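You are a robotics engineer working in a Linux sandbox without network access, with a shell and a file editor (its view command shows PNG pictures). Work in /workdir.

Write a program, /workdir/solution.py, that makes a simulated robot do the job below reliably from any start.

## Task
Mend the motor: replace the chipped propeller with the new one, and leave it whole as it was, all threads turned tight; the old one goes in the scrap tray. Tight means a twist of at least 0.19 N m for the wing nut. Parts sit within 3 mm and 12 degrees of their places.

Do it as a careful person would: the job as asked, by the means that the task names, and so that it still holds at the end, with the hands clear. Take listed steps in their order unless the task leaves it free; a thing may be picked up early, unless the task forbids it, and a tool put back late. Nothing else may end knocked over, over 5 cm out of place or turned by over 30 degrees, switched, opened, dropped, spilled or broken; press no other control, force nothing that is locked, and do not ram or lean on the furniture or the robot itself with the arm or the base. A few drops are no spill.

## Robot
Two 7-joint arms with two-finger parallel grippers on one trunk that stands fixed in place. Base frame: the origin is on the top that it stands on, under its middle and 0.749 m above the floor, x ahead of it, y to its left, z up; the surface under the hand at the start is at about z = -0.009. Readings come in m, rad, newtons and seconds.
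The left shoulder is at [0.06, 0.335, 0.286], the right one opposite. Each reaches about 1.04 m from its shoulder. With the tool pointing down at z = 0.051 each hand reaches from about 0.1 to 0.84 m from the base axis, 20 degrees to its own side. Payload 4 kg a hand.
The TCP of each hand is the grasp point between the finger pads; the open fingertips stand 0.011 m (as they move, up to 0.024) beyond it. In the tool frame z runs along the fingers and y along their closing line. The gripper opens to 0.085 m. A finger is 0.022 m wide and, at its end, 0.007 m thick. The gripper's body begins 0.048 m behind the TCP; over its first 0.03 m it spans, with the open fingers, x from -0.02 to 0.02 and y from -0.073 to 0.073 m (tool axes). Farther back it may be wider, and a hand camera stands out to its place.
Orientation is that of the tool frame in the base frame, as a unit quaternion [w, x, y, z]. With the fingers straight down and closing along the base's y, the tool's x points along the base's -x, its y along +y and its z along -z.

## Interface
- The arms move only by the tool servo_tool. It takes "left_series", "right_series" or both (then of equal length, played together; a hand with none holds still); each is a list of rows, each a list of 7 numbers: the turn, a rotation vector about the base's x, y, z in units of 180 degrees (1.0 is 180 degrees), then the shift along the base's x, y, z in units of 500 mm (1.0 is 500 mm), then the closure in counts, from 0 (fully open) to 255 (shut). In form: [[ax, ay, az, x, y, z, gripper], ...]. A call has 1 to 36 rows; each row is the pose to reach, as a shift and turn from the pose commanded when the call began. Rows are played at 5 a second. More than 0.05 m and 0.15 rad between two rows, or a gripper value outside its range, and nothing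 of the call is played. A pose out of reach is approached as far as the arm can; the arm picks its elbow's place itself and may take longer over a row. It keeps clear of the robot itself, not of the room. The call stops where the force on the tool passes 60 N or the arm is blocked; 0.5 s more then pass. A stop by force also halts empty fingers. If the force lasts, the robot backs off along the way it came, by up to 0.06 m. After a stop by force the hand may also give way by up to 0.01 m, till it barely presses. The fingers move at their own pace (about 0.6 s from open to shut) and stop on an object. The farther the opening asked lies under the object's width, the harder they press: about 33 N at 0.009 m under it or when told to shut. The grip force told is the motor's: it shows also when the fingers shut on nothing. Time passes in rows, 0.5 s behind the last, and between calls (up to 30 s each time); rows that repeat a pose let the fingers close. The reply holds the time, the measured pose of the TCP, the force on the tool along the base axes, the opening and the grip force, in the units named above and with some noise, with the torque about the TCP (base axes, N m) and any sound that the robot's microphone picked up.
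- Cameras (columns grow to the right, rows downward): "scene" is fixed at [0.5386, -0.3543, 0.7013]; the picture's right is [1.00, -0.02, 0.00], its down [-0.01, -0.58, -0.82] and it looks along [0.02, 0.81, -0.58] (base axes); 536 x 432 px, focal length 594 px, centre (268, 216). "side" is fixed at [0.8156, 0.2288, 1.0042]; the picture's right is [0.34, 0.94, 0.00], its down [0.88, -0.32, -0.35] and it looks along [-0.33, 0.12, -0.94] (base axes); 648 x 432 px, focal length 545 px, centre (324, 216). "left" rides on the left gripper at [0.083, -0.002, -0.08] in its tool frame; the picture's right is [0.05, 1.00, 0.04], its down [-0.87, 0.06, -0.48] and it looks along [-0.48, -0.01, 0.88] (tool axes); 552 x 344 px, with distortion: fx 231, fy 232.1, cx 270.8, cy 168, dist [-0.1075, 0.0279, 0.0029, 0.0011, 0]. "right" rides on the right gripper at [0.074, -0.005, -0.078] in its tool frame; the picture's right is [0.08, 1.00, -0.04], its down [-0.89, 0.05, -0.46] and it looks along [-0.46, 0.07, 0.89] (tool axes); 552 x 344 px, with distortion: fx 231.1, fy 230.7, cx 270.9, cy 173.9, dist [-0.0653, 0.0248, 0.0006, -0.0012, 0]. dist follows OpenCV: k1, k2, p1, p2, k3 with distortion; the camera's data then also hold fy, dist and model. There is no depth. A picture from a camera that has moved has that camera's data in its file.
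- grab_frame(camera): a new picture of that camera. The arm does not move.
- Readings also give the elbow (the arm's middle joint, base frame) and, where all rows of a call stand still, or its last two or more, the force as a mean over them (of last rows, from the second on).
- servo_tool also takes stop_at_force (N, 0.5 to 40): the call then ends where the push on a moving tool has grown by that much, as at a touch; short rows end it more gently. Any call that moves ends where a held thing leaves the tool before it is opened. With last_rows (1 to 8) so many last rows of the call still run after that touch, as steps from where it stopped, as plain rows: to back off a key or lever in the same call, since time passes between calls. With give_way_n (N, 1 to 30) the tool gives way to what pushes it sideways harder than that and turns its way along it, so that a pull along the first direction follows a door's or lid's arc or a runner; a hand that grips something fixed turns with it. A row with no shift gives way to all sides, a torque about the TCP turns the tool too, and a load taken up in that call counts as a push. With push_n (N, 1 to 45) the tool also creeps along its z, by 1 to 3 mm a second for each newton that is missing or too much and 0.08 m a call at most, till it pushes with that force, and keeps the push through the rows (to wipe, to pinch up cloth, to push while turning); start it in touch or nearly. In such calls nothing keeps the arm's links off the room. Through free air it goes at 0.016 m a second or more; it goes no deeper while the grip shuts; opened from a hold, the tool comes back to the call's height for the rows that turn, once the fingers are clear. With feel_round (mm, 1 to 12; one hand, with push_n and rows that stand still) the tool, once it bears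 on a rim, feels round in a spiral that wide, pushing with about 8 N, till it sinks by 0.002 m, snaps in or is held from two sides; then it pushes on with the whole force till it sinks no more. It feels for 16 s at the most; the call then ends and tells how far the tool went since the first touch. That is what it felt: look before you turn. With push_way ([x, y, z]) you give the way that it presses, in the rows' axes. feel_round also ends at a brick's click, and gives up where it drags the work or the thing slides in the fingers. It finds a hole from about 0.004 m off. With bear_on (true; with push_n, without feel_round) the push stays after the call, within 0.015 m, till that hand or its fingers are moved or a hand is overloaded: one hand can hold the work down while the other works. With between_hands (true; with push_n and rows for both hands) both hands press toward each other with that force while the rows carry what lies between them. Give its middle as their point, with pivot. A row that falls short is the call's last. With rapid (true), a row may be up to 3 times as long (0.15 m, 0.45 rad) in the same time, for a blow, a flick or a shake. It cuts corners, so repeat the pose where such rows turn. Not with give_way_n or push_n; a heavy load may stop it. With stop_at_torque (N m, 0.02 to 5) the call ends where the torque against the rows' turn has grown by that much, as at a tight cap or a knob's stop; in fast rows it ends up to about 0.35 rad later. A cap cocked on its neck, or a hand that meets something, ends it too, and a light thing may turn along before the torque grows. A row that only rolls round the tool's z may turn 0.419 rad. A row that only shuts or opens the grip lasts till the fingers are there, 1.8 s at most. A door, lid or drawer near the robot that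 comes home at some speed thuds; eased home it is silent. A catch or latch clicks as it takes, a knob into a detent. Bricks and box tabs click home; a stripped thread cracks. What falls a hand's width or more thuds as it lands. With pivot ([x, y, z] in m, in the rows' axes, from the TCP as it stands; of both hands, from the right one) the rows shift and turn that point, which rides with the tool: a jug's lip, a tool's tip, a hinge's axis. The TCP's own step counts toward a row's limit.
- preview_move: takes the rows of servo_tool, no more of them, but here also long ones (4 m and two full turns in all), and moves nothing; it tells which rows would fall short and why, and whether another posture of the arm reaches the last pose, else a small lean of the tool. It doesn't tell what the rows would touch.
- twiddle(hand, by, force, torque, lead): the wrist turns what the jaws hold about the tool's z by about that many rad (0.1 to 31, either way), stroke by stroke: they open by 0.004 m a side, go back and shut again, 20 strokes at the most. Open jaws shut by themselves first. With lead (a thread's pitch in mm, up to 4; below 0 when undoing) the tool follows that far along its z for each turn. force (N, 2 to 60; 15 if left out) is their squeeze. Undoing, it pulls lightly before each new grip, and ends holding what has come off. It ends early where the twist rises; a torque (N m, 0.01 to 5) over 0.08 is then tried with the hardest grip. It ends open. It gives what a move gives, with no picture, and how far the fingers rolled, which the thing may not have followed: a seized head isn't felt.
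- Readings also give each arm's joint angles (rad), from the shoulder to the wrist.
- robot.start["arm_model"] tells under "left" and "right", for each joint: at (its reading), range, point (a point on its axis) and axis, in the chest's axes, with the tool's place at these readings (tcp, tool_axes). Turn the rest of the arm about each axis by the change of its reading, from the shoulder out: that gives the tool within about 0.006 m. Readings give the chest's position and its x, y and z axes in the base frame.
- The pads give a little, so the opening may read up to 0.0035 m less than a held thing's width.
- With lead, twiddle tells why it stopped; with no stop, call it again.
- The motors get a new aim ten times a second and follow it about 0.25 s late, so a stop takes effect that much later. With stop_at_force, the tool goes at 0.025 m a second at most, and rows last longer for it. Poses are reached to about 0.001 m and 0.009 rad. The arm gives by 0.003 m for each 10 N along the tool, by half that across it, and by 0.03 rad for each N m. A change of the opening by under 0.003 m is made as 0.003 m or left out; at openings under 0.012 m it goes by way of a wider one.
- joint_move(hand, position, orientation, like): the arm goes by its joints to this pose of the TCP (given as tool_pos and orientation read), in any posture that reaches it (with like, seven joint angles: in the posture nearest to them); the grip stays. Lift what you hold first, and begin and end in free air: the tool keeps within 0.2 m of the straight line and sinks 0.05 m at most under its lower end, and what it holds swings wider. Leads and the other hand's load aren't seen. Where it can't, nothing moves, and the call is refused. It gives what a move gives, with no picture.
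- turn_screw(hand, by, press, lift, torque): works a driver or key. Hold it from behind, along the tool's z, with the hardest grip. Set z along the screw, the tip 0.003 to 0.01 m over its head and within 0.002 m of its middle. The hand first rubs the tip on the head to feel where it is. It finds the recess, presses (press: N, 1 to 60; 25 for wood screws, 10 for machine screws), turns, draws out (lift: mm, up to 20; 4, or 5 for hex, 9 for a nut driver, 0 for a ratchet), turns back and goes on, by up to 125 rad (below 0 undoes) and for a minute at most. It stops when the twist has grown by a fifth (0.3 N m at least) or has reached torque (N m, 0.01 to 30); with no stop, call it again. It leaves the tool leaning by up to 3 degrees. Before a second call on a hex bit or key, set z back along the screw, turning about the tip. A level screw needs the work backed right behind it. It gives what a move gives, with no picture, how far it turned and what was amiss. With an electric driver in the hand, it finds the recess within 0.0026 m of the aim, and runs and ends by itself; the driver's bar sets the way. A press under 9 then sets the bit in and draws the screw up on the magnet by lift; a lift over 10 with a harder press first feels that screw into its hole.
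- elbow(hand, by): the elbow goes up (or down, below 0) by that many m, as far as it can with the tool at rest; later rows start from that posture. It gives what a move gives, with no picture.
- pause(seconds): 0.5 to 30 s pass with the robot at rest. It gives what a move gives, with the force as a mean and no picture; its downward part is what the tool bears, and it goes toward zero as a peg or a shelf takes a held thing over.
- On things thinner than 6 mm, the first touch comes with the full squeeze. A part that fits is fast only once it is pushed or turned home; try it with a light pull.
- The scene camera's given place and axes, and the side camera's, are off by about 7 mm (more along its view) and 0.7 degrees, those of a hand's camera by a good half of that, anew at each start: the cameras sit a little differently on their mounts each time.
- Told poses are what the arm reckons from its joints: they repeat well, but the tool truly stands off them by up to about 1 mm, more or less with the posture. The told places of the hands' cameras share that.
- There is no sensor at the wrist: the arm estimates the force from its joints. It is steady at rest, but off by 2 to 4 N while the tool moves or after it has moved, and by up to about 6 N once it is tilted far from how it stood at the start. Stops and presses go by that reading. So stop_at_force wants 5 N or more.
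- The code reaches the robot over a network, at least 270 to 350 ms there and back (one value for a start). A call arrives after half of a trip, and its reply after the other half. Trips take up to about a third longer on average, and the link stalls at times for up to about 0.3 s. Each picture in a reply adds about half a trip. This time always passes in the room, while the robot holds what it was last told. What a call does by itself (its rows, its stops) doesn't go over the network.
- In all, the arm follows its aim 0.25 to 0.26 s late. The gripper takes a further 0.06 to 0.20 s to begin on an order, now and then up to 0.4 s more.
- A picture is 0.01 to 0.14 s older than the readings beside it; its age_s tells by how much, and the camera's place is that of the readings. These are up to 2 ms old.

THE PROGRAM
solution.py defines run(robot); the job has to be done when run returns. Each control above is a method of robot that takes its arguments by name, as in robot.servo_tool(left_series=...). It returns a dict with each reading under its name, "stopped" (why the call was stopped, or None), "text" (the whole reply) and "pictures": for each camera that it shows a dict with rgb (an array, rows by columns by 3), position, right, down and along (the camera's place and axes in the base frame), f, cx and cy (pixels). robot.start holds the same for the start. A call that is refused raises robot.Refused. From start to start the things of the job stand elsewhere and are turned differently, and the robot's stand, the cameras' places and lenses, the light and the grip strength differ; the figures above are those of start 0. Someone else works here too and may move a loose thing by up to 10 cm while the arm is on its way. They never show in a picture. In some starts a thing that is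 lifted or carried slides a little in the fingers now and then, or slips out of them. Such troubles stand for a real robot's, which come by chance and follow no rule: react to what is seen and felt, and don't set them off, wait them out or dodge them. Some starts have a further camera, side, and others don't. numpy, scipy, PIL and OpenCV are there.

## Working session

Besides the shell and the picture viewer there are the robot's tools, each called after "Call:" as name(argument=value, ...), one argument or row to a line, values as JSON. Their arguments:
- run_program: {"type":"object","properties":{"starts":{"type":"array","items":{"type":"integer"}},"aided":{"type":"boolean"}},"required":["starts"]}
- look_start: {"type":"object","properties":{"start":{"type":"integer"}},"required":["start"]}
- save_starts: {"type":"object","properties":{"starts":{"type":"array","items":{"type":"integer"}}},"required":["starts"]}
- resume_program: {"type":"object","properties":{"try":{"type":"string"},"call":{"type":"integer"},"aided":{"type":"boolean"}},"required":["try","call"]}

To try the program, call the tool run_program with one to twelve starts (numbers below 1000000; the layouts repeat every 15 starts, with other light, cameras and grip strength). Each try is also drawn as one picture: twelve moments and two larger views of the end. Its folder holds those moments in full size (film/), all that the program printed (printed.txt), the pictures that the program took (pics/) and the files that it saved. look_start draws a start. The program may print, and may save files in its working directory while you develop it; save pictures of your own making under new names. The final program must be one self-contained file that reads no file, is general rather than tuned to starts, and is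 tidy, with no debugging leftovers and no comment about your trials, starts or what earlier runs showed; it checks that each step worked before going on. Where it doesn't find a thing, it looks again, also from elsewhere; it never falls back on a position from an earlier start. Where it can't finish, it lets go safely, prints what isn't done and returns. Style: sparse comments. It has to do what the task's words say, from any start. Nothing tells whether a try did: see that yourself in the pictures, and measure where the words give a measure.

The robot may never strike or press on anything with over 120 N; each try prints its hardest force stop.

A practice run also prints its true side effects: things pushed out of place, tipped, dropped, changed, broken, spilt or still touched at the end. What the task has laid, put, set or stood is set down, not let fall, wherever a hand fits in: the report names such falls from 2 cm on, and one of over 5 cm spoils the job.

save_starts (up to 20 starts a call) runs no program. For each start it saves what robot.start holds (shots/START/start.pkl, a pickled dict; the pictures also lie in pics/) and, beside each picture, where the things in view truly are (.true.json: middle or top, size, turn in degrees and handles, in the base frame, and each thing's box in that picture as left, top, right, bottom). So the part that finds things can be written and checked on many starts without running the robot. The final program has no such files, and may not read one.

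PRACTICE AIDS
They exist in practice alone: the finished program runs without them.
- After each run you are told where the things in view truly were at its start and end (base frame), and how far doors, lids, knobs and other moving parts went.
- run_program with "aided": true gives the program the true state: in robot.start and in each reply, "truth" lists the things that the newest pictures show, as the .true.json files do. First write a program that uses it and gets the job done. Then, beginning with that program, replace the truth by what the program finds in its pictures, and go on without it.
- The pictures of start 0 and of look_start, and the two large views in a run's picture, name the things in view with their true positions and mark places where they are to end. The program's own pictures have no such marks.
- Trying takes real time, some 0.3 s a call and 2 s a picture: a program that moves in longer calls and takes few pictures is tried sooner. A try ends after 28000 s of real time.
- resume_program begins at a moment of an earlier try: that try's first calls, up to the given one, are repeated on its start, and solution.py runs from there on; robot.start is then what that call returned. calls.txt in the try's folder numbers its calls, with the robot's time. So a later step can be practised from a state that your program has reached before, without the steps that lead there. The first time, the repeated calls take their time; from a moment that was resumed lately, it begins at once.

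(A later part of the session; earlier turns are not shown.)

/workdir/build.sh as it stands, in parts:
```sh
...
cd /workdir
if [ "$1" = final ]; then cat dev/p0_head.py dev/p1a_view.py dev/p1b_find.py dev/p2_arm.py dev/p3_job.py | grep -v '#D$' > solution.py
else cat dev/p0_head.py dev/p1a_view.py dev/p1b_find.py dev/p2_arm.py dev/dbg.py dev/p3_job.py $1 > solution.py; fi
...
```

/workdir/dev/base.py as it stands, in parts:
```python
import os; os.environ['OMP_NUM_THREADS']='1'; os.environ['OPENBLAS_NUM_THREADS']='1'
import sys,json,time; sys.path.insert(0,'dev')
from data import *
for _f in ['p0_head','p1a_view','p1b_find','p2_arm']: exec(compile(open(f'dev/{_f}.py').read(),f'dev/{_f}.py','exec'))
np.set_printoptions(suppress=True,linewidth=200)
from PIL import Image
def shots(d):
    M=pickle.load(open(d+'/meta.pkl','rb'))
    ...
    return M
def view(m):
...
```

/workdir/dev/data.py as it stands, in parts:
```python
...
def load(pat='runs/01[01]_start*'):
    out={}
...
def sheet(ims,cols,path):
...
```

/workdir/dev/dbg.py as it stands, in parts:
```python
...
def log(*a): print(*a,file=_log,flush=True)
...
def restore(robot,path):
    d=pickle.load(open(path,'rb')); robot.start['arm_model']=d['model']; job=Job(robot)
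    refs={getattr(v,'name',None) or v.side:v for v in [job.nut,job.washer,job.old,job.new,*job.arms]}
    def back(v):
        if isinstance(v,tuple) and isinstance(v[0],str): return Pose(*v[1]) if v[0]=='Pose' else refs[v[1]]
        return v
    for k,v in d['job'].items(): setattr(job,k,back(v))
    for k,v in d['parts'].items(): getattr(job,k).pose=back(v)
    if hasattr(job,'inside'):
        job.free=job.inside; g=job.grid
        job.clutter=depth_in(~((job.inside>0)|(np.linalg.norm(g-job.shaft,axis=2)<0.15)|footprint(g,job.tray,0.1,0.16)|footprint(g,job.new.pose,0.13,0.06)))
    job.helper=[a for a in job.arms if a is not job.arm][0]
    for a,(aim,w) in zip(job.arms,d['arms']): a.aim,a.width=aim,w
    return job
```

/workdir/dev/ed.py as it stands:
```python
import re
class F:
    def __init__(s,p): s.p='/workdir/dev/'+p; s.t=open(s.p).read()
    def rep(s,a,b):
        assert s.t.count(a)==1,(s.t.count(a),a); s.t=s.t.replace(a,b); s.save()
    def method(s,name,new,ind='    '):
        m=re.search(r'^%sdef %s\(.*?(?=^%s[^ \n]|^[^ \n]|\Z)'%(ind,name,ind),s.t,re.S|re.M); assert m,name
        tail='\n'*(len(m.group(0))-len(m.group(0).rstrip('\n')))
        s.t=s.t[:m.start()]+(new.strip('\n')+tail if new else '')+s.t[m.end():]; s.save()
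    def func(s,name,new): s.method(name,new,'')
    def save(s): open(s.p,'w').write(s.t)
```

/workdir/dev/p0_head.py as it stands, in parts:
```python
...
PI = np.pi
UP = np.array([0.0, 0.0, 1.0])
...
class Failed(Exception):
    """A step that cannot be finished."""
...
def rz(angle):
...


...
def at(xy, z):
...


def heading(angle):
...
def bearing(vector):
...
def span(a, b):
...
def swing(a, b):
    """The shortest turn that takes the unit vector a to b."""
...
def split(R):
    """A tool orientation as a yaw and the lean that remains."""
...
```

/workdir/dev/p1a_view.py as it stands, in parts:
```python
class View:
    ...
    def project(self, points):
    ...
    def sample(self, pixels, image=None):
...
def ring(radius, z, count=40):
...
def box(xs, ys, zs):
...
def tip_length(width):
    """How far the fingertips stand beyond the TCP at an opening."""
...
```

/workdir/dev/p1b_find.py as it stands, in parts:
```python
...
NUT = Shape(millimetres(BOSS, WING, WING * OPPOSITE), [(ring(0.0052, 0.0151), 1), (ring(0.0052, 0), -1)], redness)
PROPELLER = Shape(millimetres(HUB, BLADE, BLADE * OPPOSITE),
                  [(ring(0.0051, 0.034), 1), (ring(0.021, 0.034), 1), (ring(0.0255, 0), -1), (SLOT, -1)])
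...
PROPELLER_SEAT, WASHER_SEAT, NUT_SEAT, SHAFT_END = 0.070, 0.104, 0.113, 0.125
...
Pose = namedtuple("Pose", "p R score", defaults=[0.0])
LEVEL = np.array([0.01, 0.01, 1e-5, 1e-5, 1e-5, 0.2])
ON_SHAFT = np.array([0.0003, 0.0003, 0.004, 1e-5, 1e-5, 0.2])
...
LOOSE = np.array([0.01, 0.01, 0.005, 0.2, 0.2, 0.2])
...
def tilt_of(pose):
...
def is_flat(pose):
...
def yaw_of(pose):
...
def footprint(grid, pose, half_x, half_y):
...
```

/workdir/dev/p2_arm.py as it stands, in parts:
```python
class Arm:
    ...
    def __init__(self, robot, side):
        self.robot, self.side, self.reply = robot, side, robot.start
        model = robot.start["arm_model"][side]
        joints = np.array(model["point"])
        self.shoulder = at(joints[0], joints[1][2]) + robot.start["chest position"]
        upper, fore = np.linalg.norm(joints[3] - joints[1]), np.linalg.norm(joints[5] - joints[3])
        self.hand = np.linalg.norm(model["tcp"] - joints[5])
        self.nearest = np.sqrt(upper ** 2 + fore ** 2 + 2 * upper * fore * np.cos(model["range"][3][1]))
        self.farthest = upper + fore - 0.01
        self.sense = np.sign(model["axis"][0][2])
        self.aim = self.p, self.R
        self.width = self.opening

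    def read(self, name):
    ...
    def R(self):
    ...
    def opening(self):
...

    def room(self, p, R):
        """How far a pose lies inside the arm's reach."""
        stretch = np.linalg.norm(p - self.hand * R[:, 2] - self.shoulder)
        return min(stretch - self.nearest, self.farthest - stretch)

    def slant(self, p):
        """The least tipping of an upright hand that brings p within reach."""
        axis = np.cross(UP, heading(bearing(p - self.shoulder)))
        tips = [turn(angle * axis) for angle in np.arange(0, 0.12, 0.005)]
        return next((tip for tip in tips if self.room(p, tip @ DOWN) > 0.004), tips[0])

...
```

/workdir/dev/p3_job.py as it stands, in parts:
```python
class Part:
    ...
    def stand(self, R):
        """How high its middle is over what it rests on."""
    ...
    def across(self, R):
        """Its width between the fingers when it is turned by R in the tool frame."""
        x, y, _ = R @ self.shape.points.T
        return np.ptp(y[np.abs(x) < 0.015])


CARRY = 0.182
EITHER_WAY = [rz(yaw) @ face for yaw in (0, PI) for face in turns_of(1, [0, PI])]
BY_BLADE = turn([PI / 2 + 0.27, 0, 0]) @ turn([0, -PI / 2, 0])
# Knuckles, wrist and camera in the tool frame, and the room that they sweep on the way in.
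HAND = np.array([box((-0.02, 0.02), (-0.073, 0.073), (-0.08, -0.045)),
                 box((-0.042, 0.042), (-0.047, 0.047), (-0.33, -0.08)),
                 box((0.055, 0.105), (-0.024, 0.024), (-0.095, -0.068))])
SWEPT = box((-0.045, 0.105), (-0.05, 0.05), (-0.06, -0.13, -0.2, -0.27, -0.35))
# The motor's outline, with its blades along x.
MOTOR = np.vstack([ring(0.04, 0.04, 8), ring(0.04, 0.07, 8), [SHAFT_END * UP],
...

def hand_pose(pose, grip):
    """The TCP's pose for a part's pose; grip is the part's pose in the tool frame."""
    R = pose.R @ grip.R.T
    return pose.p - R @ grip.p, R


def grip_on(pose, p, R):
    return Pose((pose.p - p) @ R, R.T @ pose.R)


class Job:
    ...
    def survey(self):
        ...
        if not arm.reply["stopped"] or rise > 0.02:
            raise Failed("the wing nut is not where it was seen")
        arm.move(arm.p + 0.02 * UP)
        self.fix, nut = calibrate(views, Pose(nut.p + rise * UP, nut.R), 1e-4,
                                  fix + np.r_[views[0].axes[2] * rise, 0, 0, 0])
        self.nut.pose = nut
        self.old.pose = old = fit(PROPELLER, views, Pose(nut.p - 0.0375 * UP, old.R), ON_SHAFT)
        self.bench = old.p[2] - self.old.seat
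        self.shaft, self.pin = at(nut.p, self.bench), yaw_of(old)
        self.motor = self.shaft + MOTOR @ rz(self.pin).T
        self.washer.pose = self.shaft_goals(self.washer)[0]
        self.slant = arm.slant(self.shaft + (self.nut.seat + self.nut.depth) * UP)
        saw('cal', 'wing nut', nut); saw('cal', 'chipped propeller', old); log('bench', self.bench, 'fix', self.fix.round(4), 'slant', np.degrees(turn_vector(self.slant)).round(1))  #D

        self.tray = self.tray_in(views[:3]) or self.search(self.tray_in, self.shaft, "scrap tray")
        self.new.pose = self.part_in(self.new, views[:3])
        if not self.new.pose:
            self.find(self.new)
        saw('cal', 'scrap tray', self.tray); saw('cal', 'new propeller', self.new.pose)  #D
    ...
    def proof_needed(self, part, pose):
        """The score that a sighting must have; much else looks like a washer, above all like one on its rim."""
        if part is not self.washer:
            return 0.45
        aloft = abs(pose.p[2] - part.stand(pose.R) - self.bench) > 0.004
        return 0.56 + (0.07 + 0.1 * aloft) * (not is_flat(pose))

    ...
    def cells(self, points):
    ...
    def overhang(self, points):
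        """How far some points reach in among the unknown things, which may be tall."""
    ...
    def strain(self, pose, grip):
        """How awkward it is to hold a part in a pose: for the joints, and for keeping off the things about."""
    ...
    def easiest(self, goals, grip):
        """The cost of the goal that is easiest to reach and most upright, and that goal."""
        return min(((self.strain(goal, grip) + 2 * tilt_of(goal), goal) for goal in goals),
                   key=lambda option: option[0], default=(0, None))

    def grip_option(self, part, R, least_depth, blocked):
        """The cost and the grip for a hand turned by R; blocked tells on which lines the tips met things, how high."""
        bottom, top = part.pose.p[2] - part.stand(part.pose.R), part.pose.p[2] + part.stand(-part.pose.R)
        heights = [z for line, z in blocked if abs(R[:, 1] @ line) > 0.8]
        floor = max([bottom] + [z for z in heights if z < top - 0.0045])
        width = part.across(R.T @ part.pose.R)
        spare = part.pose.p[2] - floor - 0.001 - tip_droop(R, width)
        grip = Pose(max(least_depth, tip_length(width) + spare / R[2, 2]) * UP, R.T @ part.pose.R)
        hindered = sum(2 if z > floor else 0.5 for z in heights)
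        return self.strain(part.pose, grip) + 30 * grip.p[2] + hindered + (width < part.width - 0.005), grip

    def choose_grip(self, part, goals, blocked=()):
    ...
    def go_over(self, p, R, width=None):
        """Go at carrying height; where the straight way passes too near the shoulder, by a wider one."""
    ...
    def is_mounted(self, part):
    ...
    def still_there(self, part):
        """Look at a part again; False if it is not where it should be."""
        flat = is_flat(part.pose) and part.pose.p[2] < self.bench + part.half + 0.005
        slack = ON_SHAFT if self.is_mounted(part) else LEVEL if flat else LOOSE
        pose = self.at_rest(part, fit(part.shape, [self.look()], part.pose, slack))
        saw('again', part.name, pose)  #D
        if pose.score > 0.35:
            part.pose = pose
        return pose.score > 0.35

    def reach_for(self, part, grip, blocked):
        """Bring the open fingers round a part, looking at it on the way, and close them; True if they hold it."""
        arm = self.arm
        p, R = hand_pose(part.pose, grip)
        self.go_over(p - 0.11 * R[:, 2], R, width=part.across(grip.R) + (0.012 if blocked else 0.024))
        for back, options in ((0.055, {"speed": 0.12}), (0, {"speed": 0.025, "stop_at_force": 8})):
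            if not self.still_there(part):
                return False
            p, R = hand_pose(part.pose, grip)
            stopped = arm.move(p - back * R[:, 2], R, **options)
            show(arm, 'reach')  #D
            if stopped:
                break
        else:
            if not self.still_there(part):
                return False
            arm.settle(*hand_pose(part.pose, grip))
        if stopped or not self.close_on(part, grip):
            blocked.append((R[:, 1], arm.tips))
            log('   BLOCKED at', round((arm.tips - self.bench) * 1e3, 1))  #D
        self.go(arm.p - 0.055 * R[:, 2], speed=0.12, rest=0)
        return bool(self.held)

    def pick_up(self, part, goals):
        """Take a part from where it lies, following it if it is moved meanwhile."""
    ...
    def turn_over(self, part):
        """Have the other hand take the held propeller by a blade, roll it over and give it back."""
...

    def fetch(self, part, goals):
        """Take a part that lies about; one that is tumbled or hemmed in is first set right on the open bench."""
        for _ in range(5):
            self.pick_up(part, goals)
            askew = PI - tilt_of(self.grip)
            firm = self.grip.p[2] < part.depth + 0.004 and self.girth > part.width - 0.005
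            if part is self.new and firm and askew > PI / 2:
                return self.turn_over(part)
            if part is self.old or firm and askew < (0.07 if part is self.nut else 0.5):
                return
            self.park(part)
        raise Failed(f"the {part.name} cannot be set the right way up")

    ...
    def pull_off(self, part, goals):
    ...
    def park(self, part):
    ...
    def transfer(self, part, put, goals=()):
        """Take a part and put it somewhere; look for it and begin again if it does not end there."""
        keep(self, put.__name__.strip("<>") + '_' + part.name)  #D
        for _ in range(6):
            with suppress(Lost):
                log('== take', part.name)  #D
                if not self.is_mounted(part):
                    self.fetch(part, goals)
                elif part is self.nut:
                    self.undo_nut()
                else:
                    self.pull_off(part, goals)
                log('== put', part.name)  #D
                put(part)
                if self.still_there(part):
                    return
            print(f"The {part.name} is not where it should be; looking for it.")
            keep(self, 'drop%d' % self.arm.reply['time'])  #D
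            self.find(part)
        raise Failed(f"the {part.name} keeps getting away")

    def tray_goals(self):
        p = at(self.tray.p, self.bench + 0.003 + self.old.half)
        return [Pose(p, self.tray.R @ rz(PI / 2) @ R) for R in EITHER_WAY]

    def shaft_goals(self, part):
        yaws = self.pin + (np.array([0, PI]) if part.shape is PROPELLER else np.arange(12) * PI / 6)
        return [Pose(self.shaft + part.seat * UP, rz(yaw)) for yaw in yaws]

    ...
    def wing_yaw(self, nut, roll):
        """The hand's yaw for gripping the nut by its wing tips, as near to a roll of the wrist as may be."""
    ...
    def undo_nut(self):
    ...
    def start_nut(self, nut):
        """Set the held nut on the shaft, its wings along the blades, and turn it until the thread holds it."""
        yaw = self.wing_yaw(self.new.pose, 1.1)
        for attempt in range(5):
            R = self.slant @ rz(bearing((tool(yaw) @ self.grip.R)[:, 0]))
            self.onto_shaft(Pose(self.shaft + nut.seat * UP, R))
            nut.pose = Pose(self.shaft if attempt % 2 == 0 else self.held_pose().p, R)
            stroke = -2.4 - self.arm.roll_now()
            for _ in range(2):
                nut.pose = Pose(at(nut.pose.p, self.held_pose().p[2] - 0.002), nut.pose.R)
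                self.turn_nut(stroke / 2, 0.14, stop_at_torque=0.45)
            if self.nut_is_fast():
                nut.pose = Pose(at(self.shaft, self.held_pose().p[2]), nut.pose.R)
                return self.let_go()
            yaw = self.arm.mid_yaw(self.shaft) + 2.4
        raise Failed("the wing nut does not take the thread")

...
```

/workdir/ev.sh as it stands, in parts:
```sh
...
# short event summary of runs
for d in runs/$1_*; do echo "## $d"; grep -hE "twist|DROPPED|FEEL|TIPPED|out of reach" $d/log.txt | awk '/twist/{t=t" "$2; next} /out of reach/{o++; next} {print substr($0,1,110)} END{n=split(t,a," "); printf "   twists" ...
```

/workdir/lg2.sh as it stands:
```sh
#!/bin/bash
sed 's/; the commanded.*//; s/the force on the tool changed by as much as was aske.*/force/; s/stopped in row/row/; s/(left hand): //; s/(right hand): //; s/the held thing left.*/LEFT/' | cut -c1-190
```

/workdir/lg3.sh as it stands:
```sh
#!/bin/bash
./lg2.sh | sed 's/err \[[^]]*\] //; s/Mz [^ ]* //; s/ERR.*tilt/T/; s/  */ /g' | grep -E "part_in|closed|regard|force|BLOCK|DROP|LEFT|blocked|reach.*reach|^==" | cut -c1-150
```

```bash
cd /workdir && grep -h "out of reach" runs/037_start315/log.txt | sed 's/.*open//' | head -3; python3 -c "
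import pickle,numpy as np
s=pickle.load(open('shots/0/start.pkl','rb')); m=s['arm_model']['left']
for k,v in m.items(): print(k,np.round(v,3).tolist())
"; for s in 326 313 314; do echo "#### $s"; tac runs/037_start$s/log.txt | sed '/DROPPED/q' | tac | ./lg2.sh | sed 's/err \[[^]]*\] //; s/Mz [^ ]* //; s/F \[[^]]*\] //; s/  */ /g' | grep -vE "^ go" | awk '/^again/{a=$0; next} /^ reach/{r=$0; next} /BLOCKED/{print a; print r} {print}' | head -50 | cut -c1-170; done
```

```text
 0.0665  ['left hand out of reach, approached as far as the arm can: row 14 (row 14: joint 6 at its end (1 is at the shoulder); short by 0.004 m and 0.087 rad)']
 0.0665  ['left hand out of reach, approached as far as the arm can: row 1 (row 1: joint 6 at its end (1 is at the shoulder); short by 0.006 m and 0.0 rad)']
 0.0665  ['left hand out of reach, approached as far as the arm can: row 2 (row 2: joint 6 at its end (1 is at the shoulder); short by 0.004 m and 0.087 rad)']
at [-0.037, 0.104, 0.556, 1.619, -0.057, 1.433, -2.543]
range [[-3.054, 3.054], [-2.199, 2.199], [-3.054, 3.054], [0.035, 2.531], [-3.054, 3.054], [-2.042, 2.042], [-3.054, 3.054]]
point [[0.06, 0.33, -0.128], [0.06, 0.335, 0.0], [0.081, 0.343, 0.209], [0.107, 0.338, 0.418], [0.281, 0.449, 0.389], [0.368, 0.508, 0.375], [0.368, 0.508, 0.208]]
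axis [[0.0, 0.0, -1.0], [-0.037, 0.999, 0.0], [0.104, 0.004, 0.995], [-0.556, 0.83, 0.055], [0.819, 0.558, -0.136], [-0.563, 0.826, -0.001], [0.002, -0.001, -1.0]]
#### 326
 DROPPED t=237.6 p [ 0.2618 -0.3237 0.1799] yaw -99.5 roll 1.38 lean [-1.6 0.2] open 0.0 
STATE drop239 t=239.2 [ 0.014 -0.042 0.003 2.374 -0.012 0.836 1.401]
part_in wing nut #22 [ 0.2662 -0.3234 0.0204] yaw 55.9 tilt 0.0 score 0.70 ERR [-0.8 -0.4 -0.6] yaw 0.9 tilt 0
part_in wing nut #22 [ 0.2661 -0.3241 0.0148] yaw 48.3 tilt 180.0 score 0.61 ERR [-0.9 -1.1 -6.2] yaw -6.7 tilt 0
== take wing nut
again wing nut #24 [ 0.2651 -0.3251 0.0176] yaw 55.3 tilt 15.3 score 0.77 ERR [-1.9 -2.1 -3.4] yaw 0.3 tilt 0
 reach t=275.6 p [ 0.2785 -0.305 0.0385] yaw 55.3 roll -2.29 lean [ 1. 55.3] open 0.0452 row 12 force
 BLOCKED at 18.4
part_in wing nut #31 [ 0.2661 -0.3236 0.0199] yaw 56.4 tilt 0.0 score 0.69 ERR [-0.9 -0.6 -1.1] yaw 1.4 tilt 0
part_in wing nut #31 [ 0.2663 -0.3237 0.009 ] yaw 48.0 tilt 180.0 score 0.58 ERR [ -0.7 -0.7 -12. ] yaw -7.0 tilt 0
again wing nut #33 [ 0.2655 -0.3224 0.0195] yaw 50.7 tilt 0.0 score 0.43 ERR [-1.5 0.6 -1.5] yaw -4.3 tilt 0
 reach t=332.1 p [ 0.2929 -0.3397 0.0759] yaw 147.6 roll -0.52 lean [ 0.4 -29.4] open 0.0564 row 4 force
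 BLOCKED at 55.0
 closed t=352.0 p [ 0.2783 -0.3063 0.0457] yaw 55.3 roll -2.29 lean [-0.5 39.1] open 0.006 
again wing nut #37 [ 0.266 -0.3236 0.0189] yaw 55.2 tilt 0.0 score 0.71 ERR [-1. -0.6 -2.1] yaw 0.2 tilt 0
 reach t=348.8 p [ 0.2772 -0.3069 0.0423] yaw 55.4 roll -2.28 lean [-0.5 39. ] open 0.0332 
 BLOCKED at 21.0
 closed t=370.5 p [ 0.2789 -0.3063 0.0451] yaw 56.2 roll -2.27 lean [-0.5 42.2] open 0.006 
again wing nut #41 [ 0.2656 -0.3257 0.0186] yaw 56.0 tilt 0.0 score 0.65 ERR [-0.4 -0.7 -2.4] yaw 1.0 tilt 0
 reach t=366.2 p [ 0.2785 -0.3068 0.0448] yaw 54.5 roll -2.30 lean [-0.4 42.3] open 0.034 
 BLOCKED at 22.2
part_in wing nut #48 [ 0.2658 -0.3258 0.0202] yaw 56.4 tilt 0.0 score 0.65 ERR [-0.2 0.2 -0.8] yaw 0.4 tilt 0
part_in wing nut #48 [ 0.2658 -0.3261 0.0143] yaw 48.2 tilt 180.0 score 0.57 ERR [-0.2 -0.1 -6.7] yaw -7.8 tilt 0
again wing nut #50 [ 0.2586 -0.3201 0.015 ] yaw 46.6 tilt 0.0 score 0.43 ERR [-7.4 5.9 -6. ] yaw -9.4 tilt 0
 reach t=427.8 p [ 0.2939 -0.3424 0.0763] yaw 145.4 roll -0.55 lean [ -0.1 -30. ] open 0.0564 row 5 force
 BLOCKED at 55.5
#### 313
 DROPPED t=392.8 p [0.5577 0.3042 0.1736] yaw -127.9 roll 0.97 lean [-0. 0.3] open 0.0 
STATE drop394 t=394.2 [ 0.513 0.653 0.768 1.55 -0.482 1.136 -0.552]
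part_in washer #44 [ 0.5573 0.3058 -0.0039] yaw -16.4 tilt 0.0 score 0.84 ERR [ 0.3 -0.2 0.1] yaw 82.6 tilt 0
part_in washer #44 [0.5463 0.3152 0.0062] yaw 45.1 tilt 94.5 score 0.40 ERR [-10.7 9.2 10.2] yaw -35.9 tilt 0
== take washer
again washer #46 [ 0.5571 0.3052 -0.0039] yaw -32.5 tilt 0.0 score 0.74 ERR [ 0.1 -0.8 0.1] yaw 66.5 tilt 0
 reach t=428.4 p [0.5422 0.2784 0.0247] yaw -121.9 roll 1.12 lean [-0.6 48.3] open 0.0524 row 11 force
 BLOCKED at 11.2
again washer #49 [ 0.5572 0.3057 -0.0039] yaw -47.8 tilt 0.0 score 0.82 ERR [ 0.2 -0.3 0.1] yaw 51.2 tilt 0
 reach t=441.9 p [0.5577 0.306 0.0717] yaw 161.0 roll -0.28 lean [ 0.3 -0.2] open 0.0405 row 3 force
 BLOCKED at 57.9
 closed t=463.9 p [0.5711 0.2941 0.0204] yaw -40.5 roll 2.51 lean [ 0.4 35.9] open 0.0 
again washer #53 [ 0.5573 0.3053 -0.0039] yaw -40.2 tilt 0.0 score 0.75 ERR [ 0.3 -0.7 0.1] yaw 58.8 tilt 0
 reach t=458.3 p [0.5678 0.2939 0.0178] yaw -47.4 roll 2.39 lean [ 0.1 36. ] open 0.0405 
 BLOCKED at 4.2
part_in washer #57 [ 0.5522 0.3106 -0.0039] yaw -5.0 tilt 0.0 score 0.80 ERR [ 0.2 -0.4 0.1] yaw -76.0 tilt 0
part_in washer #57 [0.4571 0.3433 0.0234] yaw 25.8 tilt 102.6 score 0.36 ERR [-94.9 32.3 27.4] yaw -45.2 tilt 0
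again washer #59 [ 0.5523 0.3107 -0.0039] yaw 3.2 tilt 0.0 score 0.84 ERR [ 0.3 -0.3 0.1] yaw -67.8 tilt 0
 reach t=499.9 p [0.5524 0.311 0.0259] yaw 123.4 roll -0.95 lean [ 0.1 -0.1] open 0.0405 row 13 force
 BLOCKED at 12.2
again washer #62 [ 0.552 0.3102 -0.0039] yaw 5.4 tilt 0.0 score 0.65 ERR [ 0. -0.8 0.1] yaw -65.6 tilt 0
 reach t=516.4 p [0.5384 0.2785 0.0257] yaw -114.2 roll 1.26 lean [-0.5 51.1] open 0.0405 row 10 force
 BLOCKED at 11.5
again washer #65 [ 0.552 0.3108 -0.0039] yaw 12.5 tilt 0.0 score 0.79 ERR [ 0. -0.2 0.1] yaw -58.5 tilt 0
 reach t=530.0 p [0.5645 0.311 0.071 ] yaw -177.2 roll 0.09 lean [ 0.1 -8.8] open 0.0405 row 3 force
 BLOCKED at 55.9
again washer #68 [ 0.5523 0.3101 -0.0039] yaw 21.8 tilt 0.0 score 0.74 ERR [ 0.3 -0.9 0.1] yaw -49.2 tilt 0
 reach t=545.8 p [0.5503 0.2834 0.0173] yaw -97.9 roll 1.53 lean [ 0.4 51. ] open 0.0405 row 12 force
 BLOCKED at 3.1
#### 314
 DROPPED t=379.0 p [0.6382 0.5221 0.175 ] yaw 142.3 roll -0.98 lean [-0. 0.1] open 0.0 
STATE drop380 t=380.6 [-0.154 0.831 0.384 1.051 -0.291 1.306 1.155]
part_in chipped propeller #40 [0.6904 0.562 0.0103] yaw 141.6 tilt 0.0 score 0.64 ERR [-0.6 1. -3.7] yaw -0.4 tilt 0
part_in chipped propeller #40 [0. 0. 0.0103] yaw 0.0 tilt 0.0 score 0.00 ERR [-691. -561. -3.7] yaw 38.0 tilt 0
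== take chipped propeller
part_in chipped propeller #46 [0.6905 0.5618 0.0103] yaw 141.7 tilt 0.0 score 0.63 ERR [-0.5 0.8 -3.7] yaw -0.3 tilt 0
part_in chipped propeller #46 [0. 0. 0.0103] yaw 0.0 tilt 0.0 score 0.00 ERR [-691. -561. -3.7] yaw 38.0 tilt 0
part_in chipped propeller #52 [0.6904 0.5619 0.0103] yaw 141.7 tilt 0.0 score 0.64 ERR [-0.6 0.9 -3.7] yaw -0.3 tilt 0
part_in chipped propeller #52 [0. 0. 0.0103] yaw 0.0 tilt 0.0 score 0.00 ERR [-691. -561. -3.7] yaw 38.0 tilt 0
part_in chipped propeller #58 [0.6905 0.5618 0.0103] yaw 141.6 tilt 0.0 score 0.62 ERR [-0.5 0.8 -3.7] yaw -0.4 tilt 0
part_in chipped propeller #58 [0. 0. 0.0103] yaw 0.0 tilt 0.0 score 0.00 ERR [-691. -561. -3.7] yaw 38.0 tilt 0
part_in chipped propeller #64 [0.6904 0.5618 0.0103] yaw 141.6 tilt 0.0 score 0.64 ERR [-0.6 0.8 -3.7] yaw -0.4 tilt 0
part_in chipped propeller #64 [0. 0. 0.0103] yaw 0.0 tilt 0.0 score 0.00 ERR [-691. -561. -3.7] yaw 38.0 tilt 0
part_in chipped propeller #70 [0.6904 0.5619 0.0103] yaw 141.7 tilt 0.0 score 0.63 ERR [-0.6 0.9 -3.7] yaw -0.3 tilt 0
part_in chipped propeller #70 [0. 0. 0.0103] yaw 0.0 tilt 0.0 score 0.00 ERR [-691. -561. -3.7] yaw 38.0 tilt 0
part_in chipped propeller #76 [0.6904 0.5618 0.0103] yaw 141.7 tilt 0.0 score 0.63 ERR [-0.6 0.8 -3.7] yaw -0.3 tilt 0
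part_in chipped propeller #76 [0. 0. 0.0103] yaw 0.0 tilt 0.0 score 0.00 ERR [-691. -561. -3.7] yaw 38.0 tilt 0Traceback (most recent call last):
  File "<string>", line 4, in <module>
    for k,v in m.items(): print(k,np.round(v,3).tolist())
                                  ~~~~~~~~^^^^^
    return _wrapfunc(a, 'round', decimals=decimals, out=out)
    return _wrapit(obj, method, *args, **kwds)
    result = getattr(arr, method)(*args, **kwds)
numpy._core._exceptions._UFuncOutputCastingError: Cannot cast ufunc 'multiply' output from dtype('float64') to dtype('bool') with casting rule 'same_kind'
```

```bash
cd /workdir && cat > drops.py <<'EOF'
import re,glob,numpy as np,sys
for d in sorted(glob.glob('runs/0*')):
    try: L=open(d+'/log.txt').read().split('\n'); P=open(d+'/printed.txt').read()
    except: continue
    forced=[float(x) for x in re.findall(r'FORCED .*? (\d+) s',P)]
    name=ph=None; c=None
    for l in L:
        if l.startswith('STATE') and 'drop' not in l: ph=l[6:].split(' t=')[0]
        m=re.match(r'\s+(\w+) t=([\d.]+) p \[([^\]]*)\]',l)
        if not m: continue
        p=np.array(m.group(3).split(),float); t=float(m.group(2))
        if m.group(1)=='closed': c=(t,p)
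        if m.group(1)=='DROPPED' and not any(abs(t-f)<3 for f in forced):
            print(d[5:],ph,'dt %.0f'%(t-c[0]),'dxy %.0f dz %.0f'%(1e3*np.linalg.norm((p-c[1])[:2]),1e3*(p-c[1])[2]),'z0 %.0f'%(c[1][2]*1e3))
EOF
python3 drops.py
```

```text
016_start1 pick_up_new propeller dt 2 dxy 1 dz 144 z0 20
016_start12 pull_off_chipped propeller dt 3 dxy 0 dz 63 z0 93
016_start4 pick_up_new propeller dt 3 dxy 0 dz 154 z0 21
016_start7 pick_up_new propeller dt 4 dxy 84 dz 154 z0 24
017_start13 None dt 2 dxy 0 dz 93 z0 19
017_start26 None dt 2 dxy 1 dz 82 z0 28
018_start12 park_wing nut dt 12 dxy 161 dz 33 z0 144
018_start38 park_washer dt 14 dxy 153 dz -98 z0 122
018_start40 park_washer dt 8 dxy 154 dz -3 z0 120
018_start43 park_wing nut dt 11 dxy 104 dz 32 z0 141
019_start40 scrap_chipped propeller dt 3 dxy 0 dz 52 z0 89
019_start43 park_wing nut dt 10 dxy 153 dz 33 z0 141
019_start43 park_washer dt 5 dxy 127 dz 51 z0 122
027_start111 park_washer dt 2 dxy 1 dz 25 z0 130
027_start29 mount_washer dt 2 dxy 1 dz 89 z0 20
029_start117 park_washer dt 2 dxy 1 dz 27 z0 125
029_start117 park_washer dt 8 dxy 229 dz 91 z0 20
029_start118 park_washer dt 5 dxy 129 dz 52 z0 121
030_start115 scrap_chipped propeller dt 148 dxy 80 dz 182 z0 35
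031_start116 park_wing nut dt 2 dxy 1 dz 55 z0 25
031_start116 park_wing nut dt 13 dxy 51 dz 25 z0 24
033_start119 park_wing nut dt 20 dxy 67 dz 129 z0 19
033_start119 park_wing nut dt 12 dxy 1 dz 19 z0 21
035_start116 park_wing nut dt 9 dxy 0 dz 155 z0 26
036_start305 park_washer dt 8 dxy 160 dz -28 z0 124
036_start305 park_washer dt 9 dxy 7 dz 76 z0 21
036_start306 mount_new propeller dt 4 dxy 17 dz 146 z0 27
036_start308 park_washer dt 13 dxy 160 dz -72 z0 123
036_start308 park_washer dt 6 dxy 3 dz 157 z0 19
036_start308 mount_new propeller dt 2 dxy 0 dz 56 z0 21
036_start308 mount_new propeller dt 4 dxy 1 dz 115 z0 20
```

```bash
cd /workdir && cat > dev/t_geo.py <<'EOF'
exec(open('dev/base.py').read())
d='runs/036_start303'; M=shots(d); sh=M[-1]['shaft']; R=rz(np.radians(44))
B=[box((-0.06,0.06),(-0.06,0.11),(0,0.012)),box((-0.002,0.002),(-0.085,-0.03),(0.012,0.057)),box((-0.04,0.04),(0.085,0.105),(0.012,0.075))]
E=[(a,b) for a in range(8) for b in range(a) if bin(a^b).count('1')==1]
ims=[]
import json
for i in [int(a) for a in sys.argv[1:]]:
    m=M[i]; m['fix']=M[-1]['fix']; v=view(m)
    c=v.project(sh+R@[0,0.02,0.04]); h=int(0.13*231/np.linalg.norm(v.eye-sh)*1.25); k=330/h/1.0/1; o=np.round(c)-h
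    im=cv2.warpAffine(v.rgb*1.3,np.array([[k,0,-o[0]*k],[0,k,-o[1]*k]]),(660,660),flags=cv2.INTER_CUBIC)
    for b in B:
        q=np.round((v.project(sh+b@R.T)-o)*k).astype(int)
        for a,c in E: cv2.line(im,tuple(q[a].tolist()),tuple(q[c].tolist()),(0,255,0),1)
    ims.append(im)
sheet(ims,2,'v/geo.png')
for i,m in enumerate(M[:40]):
    v=view(m); print(i,((v.eye-sh)@R).round(2),v.project(sh).round(0),end=' | ')
EOF
python3 dev/t_geo.py 0 1 2 26
```

```text
0 [0.01 0.08 0.41] [294. 116.] | 1 [ 0.06 -0.05  0.4 ] [295. 114.] | 2 [-0.07 -0.03  0.41] [292. 115.] | 3 [-0.01 -0.09  0.29] [331. 132.] | 4 [-0.05 -0.06  0.26] [291. 138.] | 5 [ 0.06 -0.05  0.26] [293. 142.] | 6 [0.06 0.06 0.26] [289. 142.] | 7 [0.09 0.03 0.29] [251. 134.] | 8 [0.05 0.06 0.23] [293. 148.] | 9 [0.05 0.06 0.23] [292. 148.] | 10 [0.05 0.06 0.23] [293. 148.] | 11 [0.05 0.06 0.23] [293. 147.] | 12 [0.05 0.06 0.23] [292. 148.] | 13 [0.05 0.06 0.23] [292. 147.] | 14 [0.05 0.06 0.23] [292. 147.] | 15 [0.05 0.06 0.23] [292. 147.] | 16 [0.05 0.06 0.23] [292. 145.] | 17 [0.05 0.06 0.23] [292. 146.] | 18 [0.05 0.06 0.23] [292. 146.] | 19 [0.05 0.06 0.23] [293. 146.] | 20 [-0.06 -0.17  0.27] [164. 136.] | 21 [-0.05 -0.17  0.15] [ 90. 178.] | 22 [-0.05 -0.17  0.27] [165. 136.] | 23 [ 0.02 -0.11  0.27] [205.   4.] | 24 [ 0.02 -0.11  0.15] [122. -57.] | 25 [ 0.01 -0.1   0.27] [225.  -9.] | 26 [0.22 0.09 0.27] [179. 202.] | 27 [0.22 0.09 0.15] [129. 264.] | 28 [0.22 0.09 0.27] [179. 202.] | 29 [-0.23 -0.    0.26] [101.  85.] | 30 [-0.23  0.    0.16] [  1. 101.] | 31 [-0.23  0.01  0.1 ] [-177.  106.] | 32 [ 0.09 -0.02  0.26] [293. 123.] | 33 [ 0.08 -0.02  0.17] [292. 155.] | 34 [ 0.08 -0.02  0.26] [293. 122.] | 35 [ 0.03 -0.12  0.27] [186.  25.] | 36 [ 0.04 -0.12  0.17] [110.  19.] | 37 [ 0.03 -0.12  0.11] [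  7. -53.] | 38 [ 0.07 -0.04  0.27] [293. 138.] | 39 [ 0.07 -0.03  0.21] [292. 152.] | 
```

View /workdir/v/geo.png

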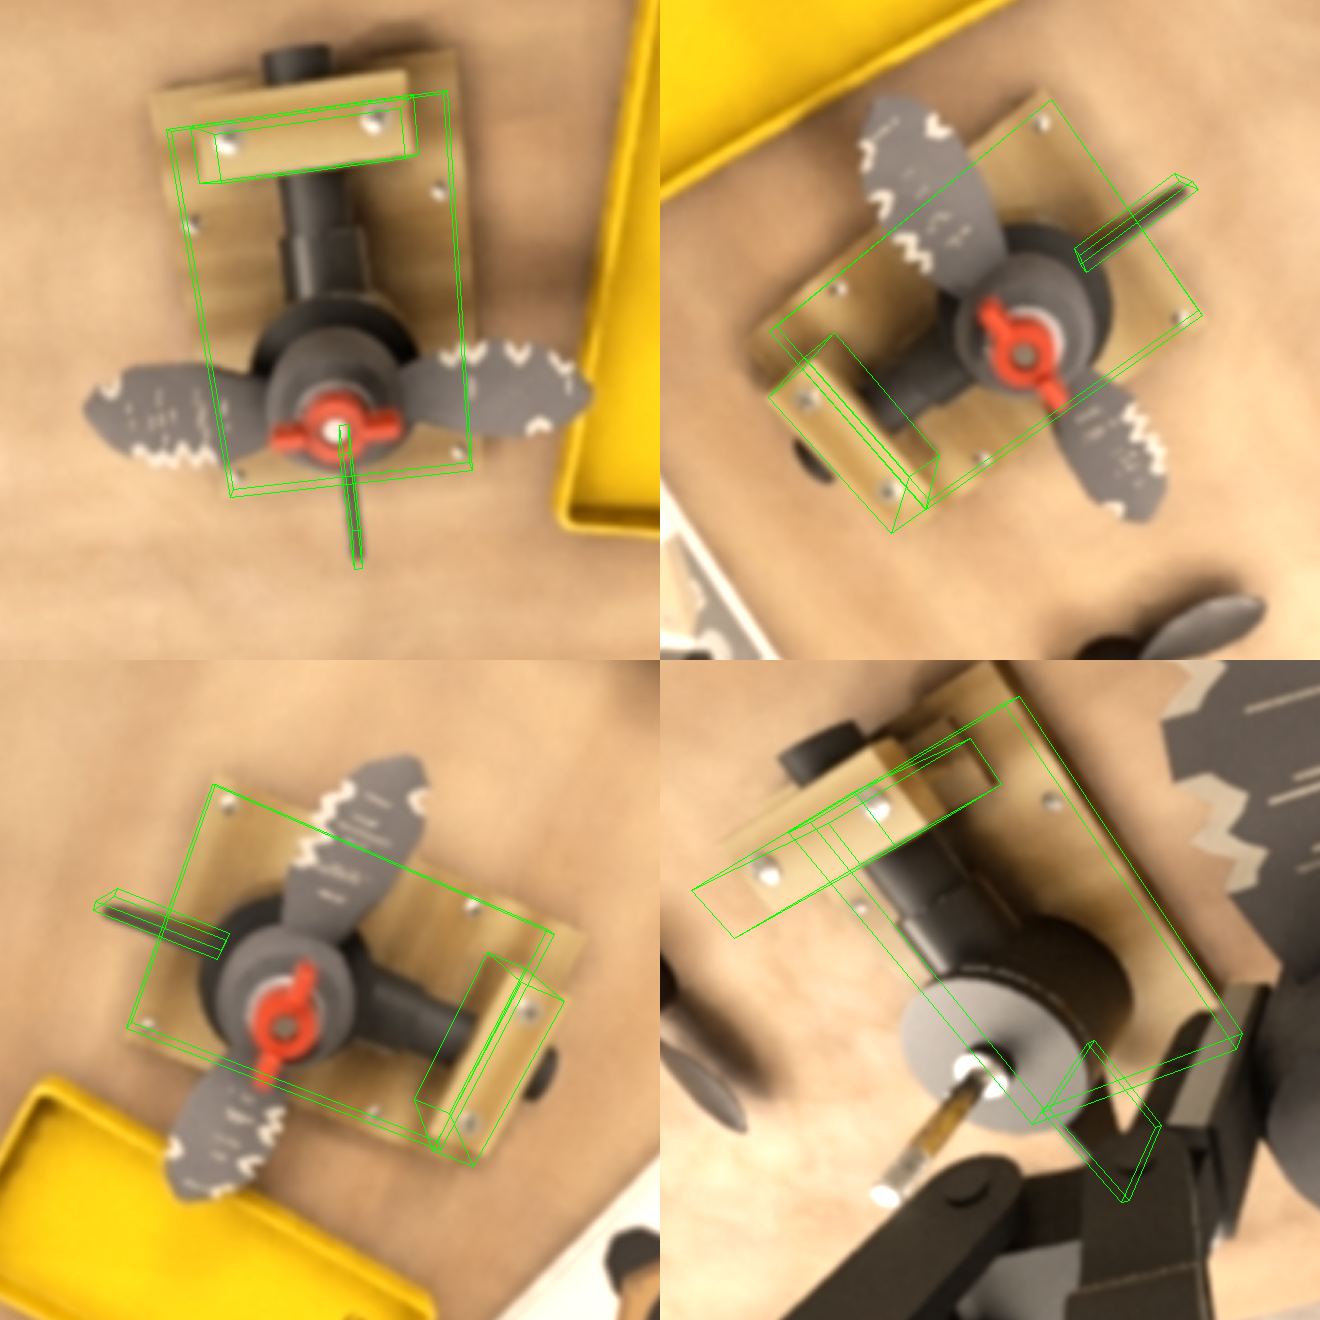

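```bash
cd /workdir/dev && cat > _e.py <<'EOF'
from ed import F
a=F('p2_arm.py')
a.rep('''        upper, fore = np.linalg.norm(joints[3] - joints[1]), np.linalg.norm(joints[5] - joints[3])
''','''        self.links = upper, fore = np.linalg.norm(joints[[3, 5]] - joints[[1, 3]], axis=1)
''')
a.rep('''        self.farthest = upper + fore - 0.01
''','''        self.most_bend = model["range"][5][1]
''')
a.method('room','''    def room(self, p, R):
        """How far a pose lies inside the arm's reach, with the elbow up."""
        upper, fore = self.links
        wrist = p - self.hand * R[:, 2] - self.shoulder
        stretch = np.linalg.norm(wrist)
        sag = np.arccos(np.clip((fore ** 2 + stretch ** 2 - upper ** 2) / (2 * fore * stretch), -1, 1))
        slope = np.arcsin(wrist[2] / stretch) - sag
        bend = np.arccos(np.clip(R[:, 2] @ at(np.cos(slope) * heading(bearing(wrist)), np.sin(slope)), -1, 1))
        return min(stretch - self.nearest, upper + fore - 0.01 - stretch, 0.1 * (self.most_bend - bend))
''')
f=F('p3_job.py')
i=f.t.index("# The motor's outline"); j=f.t.index("\n\n\ndef hand_pose")
f.t=f.t[:i]+'''# Points on the motor, with the blades along x: its leg, clamp, board, fin, body, blades and shaft.
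LEG = box((-0.011, 0.011), (0.06, 0.075), (0.048,))
MOTOR = np.vstack([LEG, box(np.linspace(-0.04, 0.04, 7), (0.087, 0.113), (0.035, 0.065)),
                   box((-0.062, 0.062), np.linspace(-0.061, 0.125, 20), (0.009,)),
                   box(np.linspace(-0.052, 0.052, 11), (-0.061, 0.125), (0.009,)),
                   box((0,), np.linspace(-0.085, -0.045, 5), (0.025, 0.04, 0.057)),
                   ring(0.036, 0.03, 20), ring(0.036, 0.06, 20),
                   box(np.linspace(-0.095, 0.095, 14), (-0.02, 0.02), (0.09,)), [SHAFT_END * UP]])'''+f.t[j:]; f.save()
f.rep('''def grip_on(pose, p, R):''','''def gap(boxes, points):
    """The least distance from some points to some boxes."""
    return np.maximum(boxes[:, :1] - points, points - boxes[:, -1:]).max(2).min()


def finger_gap(width, points):
    """The least distance from some points in the tool frame to the fingers at an opening."""
    half, tip = width / 2, tip_length(width)
    return gap(np.array([[(-0.011, half, -0.045), (0.011, half + 0.007, tip)],
                         [(-0.015, half + 0.004, -0.045), (0.015, half + 0.026, tip - 0.022)]]),
               np.column_stack([np.abs(points[:, :2]), points[:, 2]]))


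def grip_on(pose, p, R):''')
f.rep('''        return np.ptp(y[np.abs(x) < 0.015])
''','''        return np.ptp(y[np.abs(x) < 0.015])

    def fits_in(self, grip):
        """Whether it can be put on the shaft in a grip; a propeller may need turning over first."""
        askew = np.arccos(min(1, abs(grip.R[2, 2]) if self.shape is PROPELLER else -grip.R[2, 2]))
        firm = grip.p[2] < self.depth + 0.004 and self.across(grip.R) > self.width - 0.005
        return firm and askew < (0.04 if self.shape is NUT else 0.5)
''')
f.rep('''        self.shaft, self.pin = at(nut.p, self.bench), yaw_of(old)
        self.motor = self.shaft + MOTOR @ rz(self.pin).T
''','''        self.shaft = at(nut.p, self.bench)
        self.motor = Pose(self.shaft, min((old.R, old.R @ rz(PI)), key=lambda R: sum(
            view.sample(view.project(self.shaft + LEG @ R.T)).sum() for view in views[:3])))
        self.obstacles = self.shaft + MOTOR @ self.motor.R.T
        log('motor yaw', np.degrees(yaw_of(self.motor)).round())  #D
''')
f.method('at_rest','''    def ground(self, p):
        """The height of what is under a place: the bench, the tray's floor or the motor's board."""
        on_board = footprint(p - 0.032 * self.motor.R[:, 1], self.motor, 0.062, 0.093)
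        return self.bench + 0.0035 * footprint(p, self.tray, 0.06, 0.12) + 0.012 * on_board

    def lies_flat(self, part, pose):
        return is_flat(pose) and pose.p[2] < self.ground(pose.p) + part.half + 0.005

    def at_rest(self, part, pose):
        """Take a pose that is all but flat as flat, and one that is all but on the ground as on it."""
        if part.radius * np.hypot(*pose.R[:2, 2]) < 0.0035:
            pose = pose._replace(R=swing(pose.R[:, 2], np.sign(pose.R[2, 2]) * UP) @ pose.R)
        return pose._replace(p=at(pose.p, self.ground(pose.p) + part.half)) if self.lies_flat(part, pose) else pose
''')
f.rep('aloft = abs(pose.p[2] - part.stand(pose.R) - self.bench) > 0.004','aloft = abs(pose.p[2] - part.stand(pose.R) - self.ground(pose.p)) > 0.004')
f.method('strain','''    def strain(self, p, R):
        """How awkward a pose of the hand is: for the joints, and for keeping off the things about."""
        roll = abs(self.arm.roll(p, bearing(R[:, 1]) - PI / 2))
        lean = np.arccos(np.clip(-R[2, 2], -1, 1))
        clearance = min(gap(HAND, (self.obstacles - p) @ R), p[2] + np.min(HAND @ R[2]) - self.bench)
        return (200 * max(0, 0.008 - self.arm.room(p, R)) + 0.05 * roll + 10 * max(0, roll - 2.5)
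                + 0.5 * lean * (1 + lean) + 100 * max(0, 0.015 - clearance)
                + 60 * min(self.overhang(p + SWEPT @ R.T), 0.04))
''')
f.rep('self.strain(goal, grip) + 2 * tilt_of(goal)','self.strain(*hand_pose(goal, grip)) + 2 * tilt_of(goal)')
f.rep('''        hindered = sum(2 if z > floor else 0.5 for z in heights)
        return self.strain(part.pose, grip) + 30 * grip.p[2] + hindered + (width < part.width - 0.005), grip
''','''        p, _ = hand_pose(part.pose, grip)
        hindered = (sum(2 if z > floor else 0.5 for z in heights)
                    + 600 * max(0, 0.004 - finger_gap(width + 0.012, (self.obstacles - p) @ R))
                    + 200 * max(0, 0.008 - self.arm.room(at(p - 0.11 * R[:, 2], self.bench + CARRY), R)))
        unfit = (width < part.width - 0.005) + (not part.fits_in(grip))
        return self.strain(p, R) + 30 * grip.p[2] + hindered + unfit, grip
''')
f.rep('''        flat = is_flat(part.pose) and part.pose.p[2] < self.bench + part.half + 0.005
        slack = ON_SHAFT if self.is_mounted(part) else LEVEL if flat else LOOSE
''','''        slack = ON_SHAFT if self.is_mounted(part) else LEVEL if self.lies_flat(part, part.pose) else LOOSE
''')
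f.rep('''        self.go_over(p - 0.11 * R[:, 2], R, width=part.across(grip.R) + (0.012 if blocked else 0.024))
''','''        cramped = blocked or span(p, self.shaft) < 0.13
        self.go_over(p - 0.11 * R[:, 2], R, width=part.across(grip.R) + (0.012 if cramped else 0.024))
''')
f.method('fetch','''    def fetch(self, part, goals):
        """Take a part for the shaft; one that is tumbled or hemmed in is first set right on the open bench."""
        for _ in range(6):
            self.pick_up(part, goals)
            if part.fits_in(self.grip):
                return self.turn_over(part) if self.grip.R[2, 2] > 0 else None
            self.park(part)
        raise Failed(f"the {part.name} cannot be set the right way up")
''')
f.rep('''                if not self.is_mounted(part):
                    self.fetch(part, goals)
                elif part is self.nut:
                    self.undo_nut()
                else:
                    self.pull_off(part, goals)
''','''                if not self.is_mounted(part):
                    (self.pick_up if put in (self.park, self.scrap) else self.fetch)(part, goals)
                elif part is self.nut:
                    self.undo_nut()
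                else:
                    self.pull_off(part, goals)
''')
f.rep('yaws = self.pin + (','yaws = yaw_of(self.motor) + (')
f.rep('yaw = self.wing_yaw(self.new.pose, 1.1)','yaw = self.wing_yaw(self.motor, 1.1)')
f.rep('p = at(self.tray.p, self.bench + 0.003 + self.old.half)','p = at(self.tray.p, self.ground(self.tray.p) + self.old.half)')
d=F('dbg.py')
d.rep("    job.helper=[a","""    if hasattr(job,'pin'):
        job.motor=Pose(job.shaft,min((rz(job.pin),rz(job.pin+PI)),key=lambda R:job.free[job.cells(job.shaft+box((-0.04,0.04),(0.1,0.12),(0,))@R.T)].sum()))
        job.obstacles=job.shaft+MOTOR@job.motor.R.T; log('motor yaw',np.degrees(yaw_of(job.motor)))
    job.helper=[a""")
EOF
python3 _e.py; cd ..; grep -n "self.pin\b" dev/p3_job.py; ./build.sh dev/x6.py; cat > dev/t_leg.py <<'EOF'
exec(open('dev/base.py').read())
exec(compile(''.join(l for l in open('dev/p3_job.py') if not l.rstrip().endswith('#D')),'p3','exec'))
for d in [d for d in sorted(glob.glob('runs/02[37]_*')+glob.glob('runs/03[67]_*')) if '023_start111' not in d]:
    M=shots(d); sh=M[-1]['shaft']; y=np.radians(M[5]['T']['chipped propeller']['yaw'])
    for m in M[:3]: m['fix']=M[-1]['fix']
    V=[view(m) for m in M[:3]]
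    a,b=[sum(v.sample(v.project(sh+LEG@rz(y+k).T)).sum() for v in V) for k in (0,PI)]
    print('%.2f'%(a/b),end=' ')
EOF
python3 dev/t_leg.py; for s in 326 312 313 314 315; do t=$(grep "STATE drop" runs/037_start$s/log.txt | tail -1 | sed 's/.*t=\([0-9.]*\).*/\1/'); echo; echo $s $t; grep " $t" runs/037_start$s/calls.txt | cut -c1-80; done
```

```text
1468 solution.py
0.43 0.55 0.40 0.46 0.39 0.43 0.45 0.42 0.37 0.40 0.41 0.36 0.31 0.37 0.43 0.40 0.50 0.70 0.68 0.36 0.46 0.41 0.30 0.36 0.37 0.46 0.33 0.34 0.40 0.40 0.36 0.60 0.42 0.40 0.49 0.34 0.35 0.72 
326 239.2
103 239.2 s servo_tool

312 177.3
85 177.3 s servo_tool

313 394.2
191 394.2 s servo_tool

314 380.6
181 380.6 s servo_tool

315 225.0
109 225.0 s servo_tool
```

Call:
resume_program(
  try="037_start326",
  call=103,
  aided=true,
)

```text
start 326: the program crashed; ended at 239 s after 0 calls; force stops 0; side effects: none; picture: runs/038_start326/film.png
truly, at the start (base frame, m): new propeller middle [0.158, -0.123, 0.015], turned 176.0 degrees; zinc anode washer middle [0.23, -0.372, 0.107], turned -84.0 degrees; wing nut middle [0.23, -0.372, 0.122], turned -84.0 degrees; chipped propeller middle [0.23, -0.372, 0.085], turned -84.0 degrees; scrap tray top [0.275, -0.565, 0.002], turned -93.0 degrees; leaflet middle [0.516, -0.246, 0.131], turned -80.0 degrees; scrap tray middle [0.275, -0.565, 0.009], turned -93.0 degrees; yellow plug middle [0.367, 0.099, 0.006], turned -104.0 degrees
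truly, at the end (base frame, m): new propeller middle [0.158, -0.123, 0.015], turned 176.0 degrees; zinc anode washer middle [0.23, -0.372, 0.107], turned -83.0 degrees; wing nut middle [0.267, -0.323, 0.021], turned -125.0 degrees; chipped propeller middle [0.23, -0.372, 0.085], turned -82.0 degrees; scrap tray top [0.275, -0.565, 0.002], turned -93.0 degrees; leaflet middle [0.516, -0.246, 0.131], turned -80.0 degrees; scrap tray middle [0.275, -0.565, 0.009], turned -93.0 degrees
Traceback (most recent call last):
  File "solution.py", line 1458, in run
    name=re.findall(r'The (.*) is not where.*\nSTATE '+best.split('state_')[1][:-4],open(best.split('state_')[0]+'log.txt').read())[0]
         ~~~~~~~~~~~~~~~~~~~~~~~~~~~~~~~~~~~~~~~~~~~~~~~~~~~~~~~~~~~~~~~~~~~~~~~~~~~~~~~~~~~~~~~~~~~~~~~~~~~~~~~~~~~~~~~~~~~~~~~~~~^^^
IndexError: list index out of range
```

Call:
resume_program(
  try="037_start313",
  call=191,
  aided=true,
)

```text
start 313: the program crashed; ended at 394 s after 0 calls; force stops 0; side effects: none; picture: runs/039_start313/film.png
truly, at the start (base frame, m): new propeller middle [0.35, 0.271, 0.008], turned -32.0 degrees; zinc anode washer middle [0.512, 0.374, 0.1], turned 45.0 degrees; wing nut middle [0.512, 0.374, 0.115], turned 45.0 degrees; chipped propeller middle [0.512, 0.374, 0.078], turned 45.0 degrees; scrap tray top [0.64, 0.497, -0.005], turned 52.0 degrees; leaflet middle [0.309, 0.563, 0.124], turned 50.0 degrees; scrap tray middle [0.64, 0.497, 0.002], turned 52.0 degrees; yellow plug middle [0.091, 0.188, -0.001], turned 27.0 degrees
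truly, at the end (base frame, m): new propeller middle [0.35, 0.271, 0.008], turned -32.0 degrees; zinc anode washer middle [0.557, 0.306, -0.004], turned 81.0 degrees; wing nut middle [0.512, 0.214, 0.002], turned -90.0 degrees; chipped propeller middle [0.512, 0.374, 0.078], turned 45.0 degrees; scrap tray top [0.64, 0.497, -0.005], turned 52.0 degrees; scrap tray middle [0.64, 0.497, 0.002], turned 52.0 degrees; leaflet middle [0.309, 0.563, 0.124], turned 50.0 degrees
Traceback (most recent call last):
  File "solution.py", line 1458, in run
    name=re.findall(r'The (.*) is not where.*\nSTATE '+best.split('state_')[1][:-4],open(best.split('state_')[0]+'log.txt').read())[0]
         ~~~~~~~~~~~~~~~~~~~~~~~~~~~~~~~~~~~~~~~~~~~~~~~~~~~~~~~~~~~~~~~~~~~~~~~~~~~~~~~~~~~~~~~~~~~~~~~~~~~~~~~~~~~~~~~~~~~~~~~~~~^^^
IndexError: list index out of range
```

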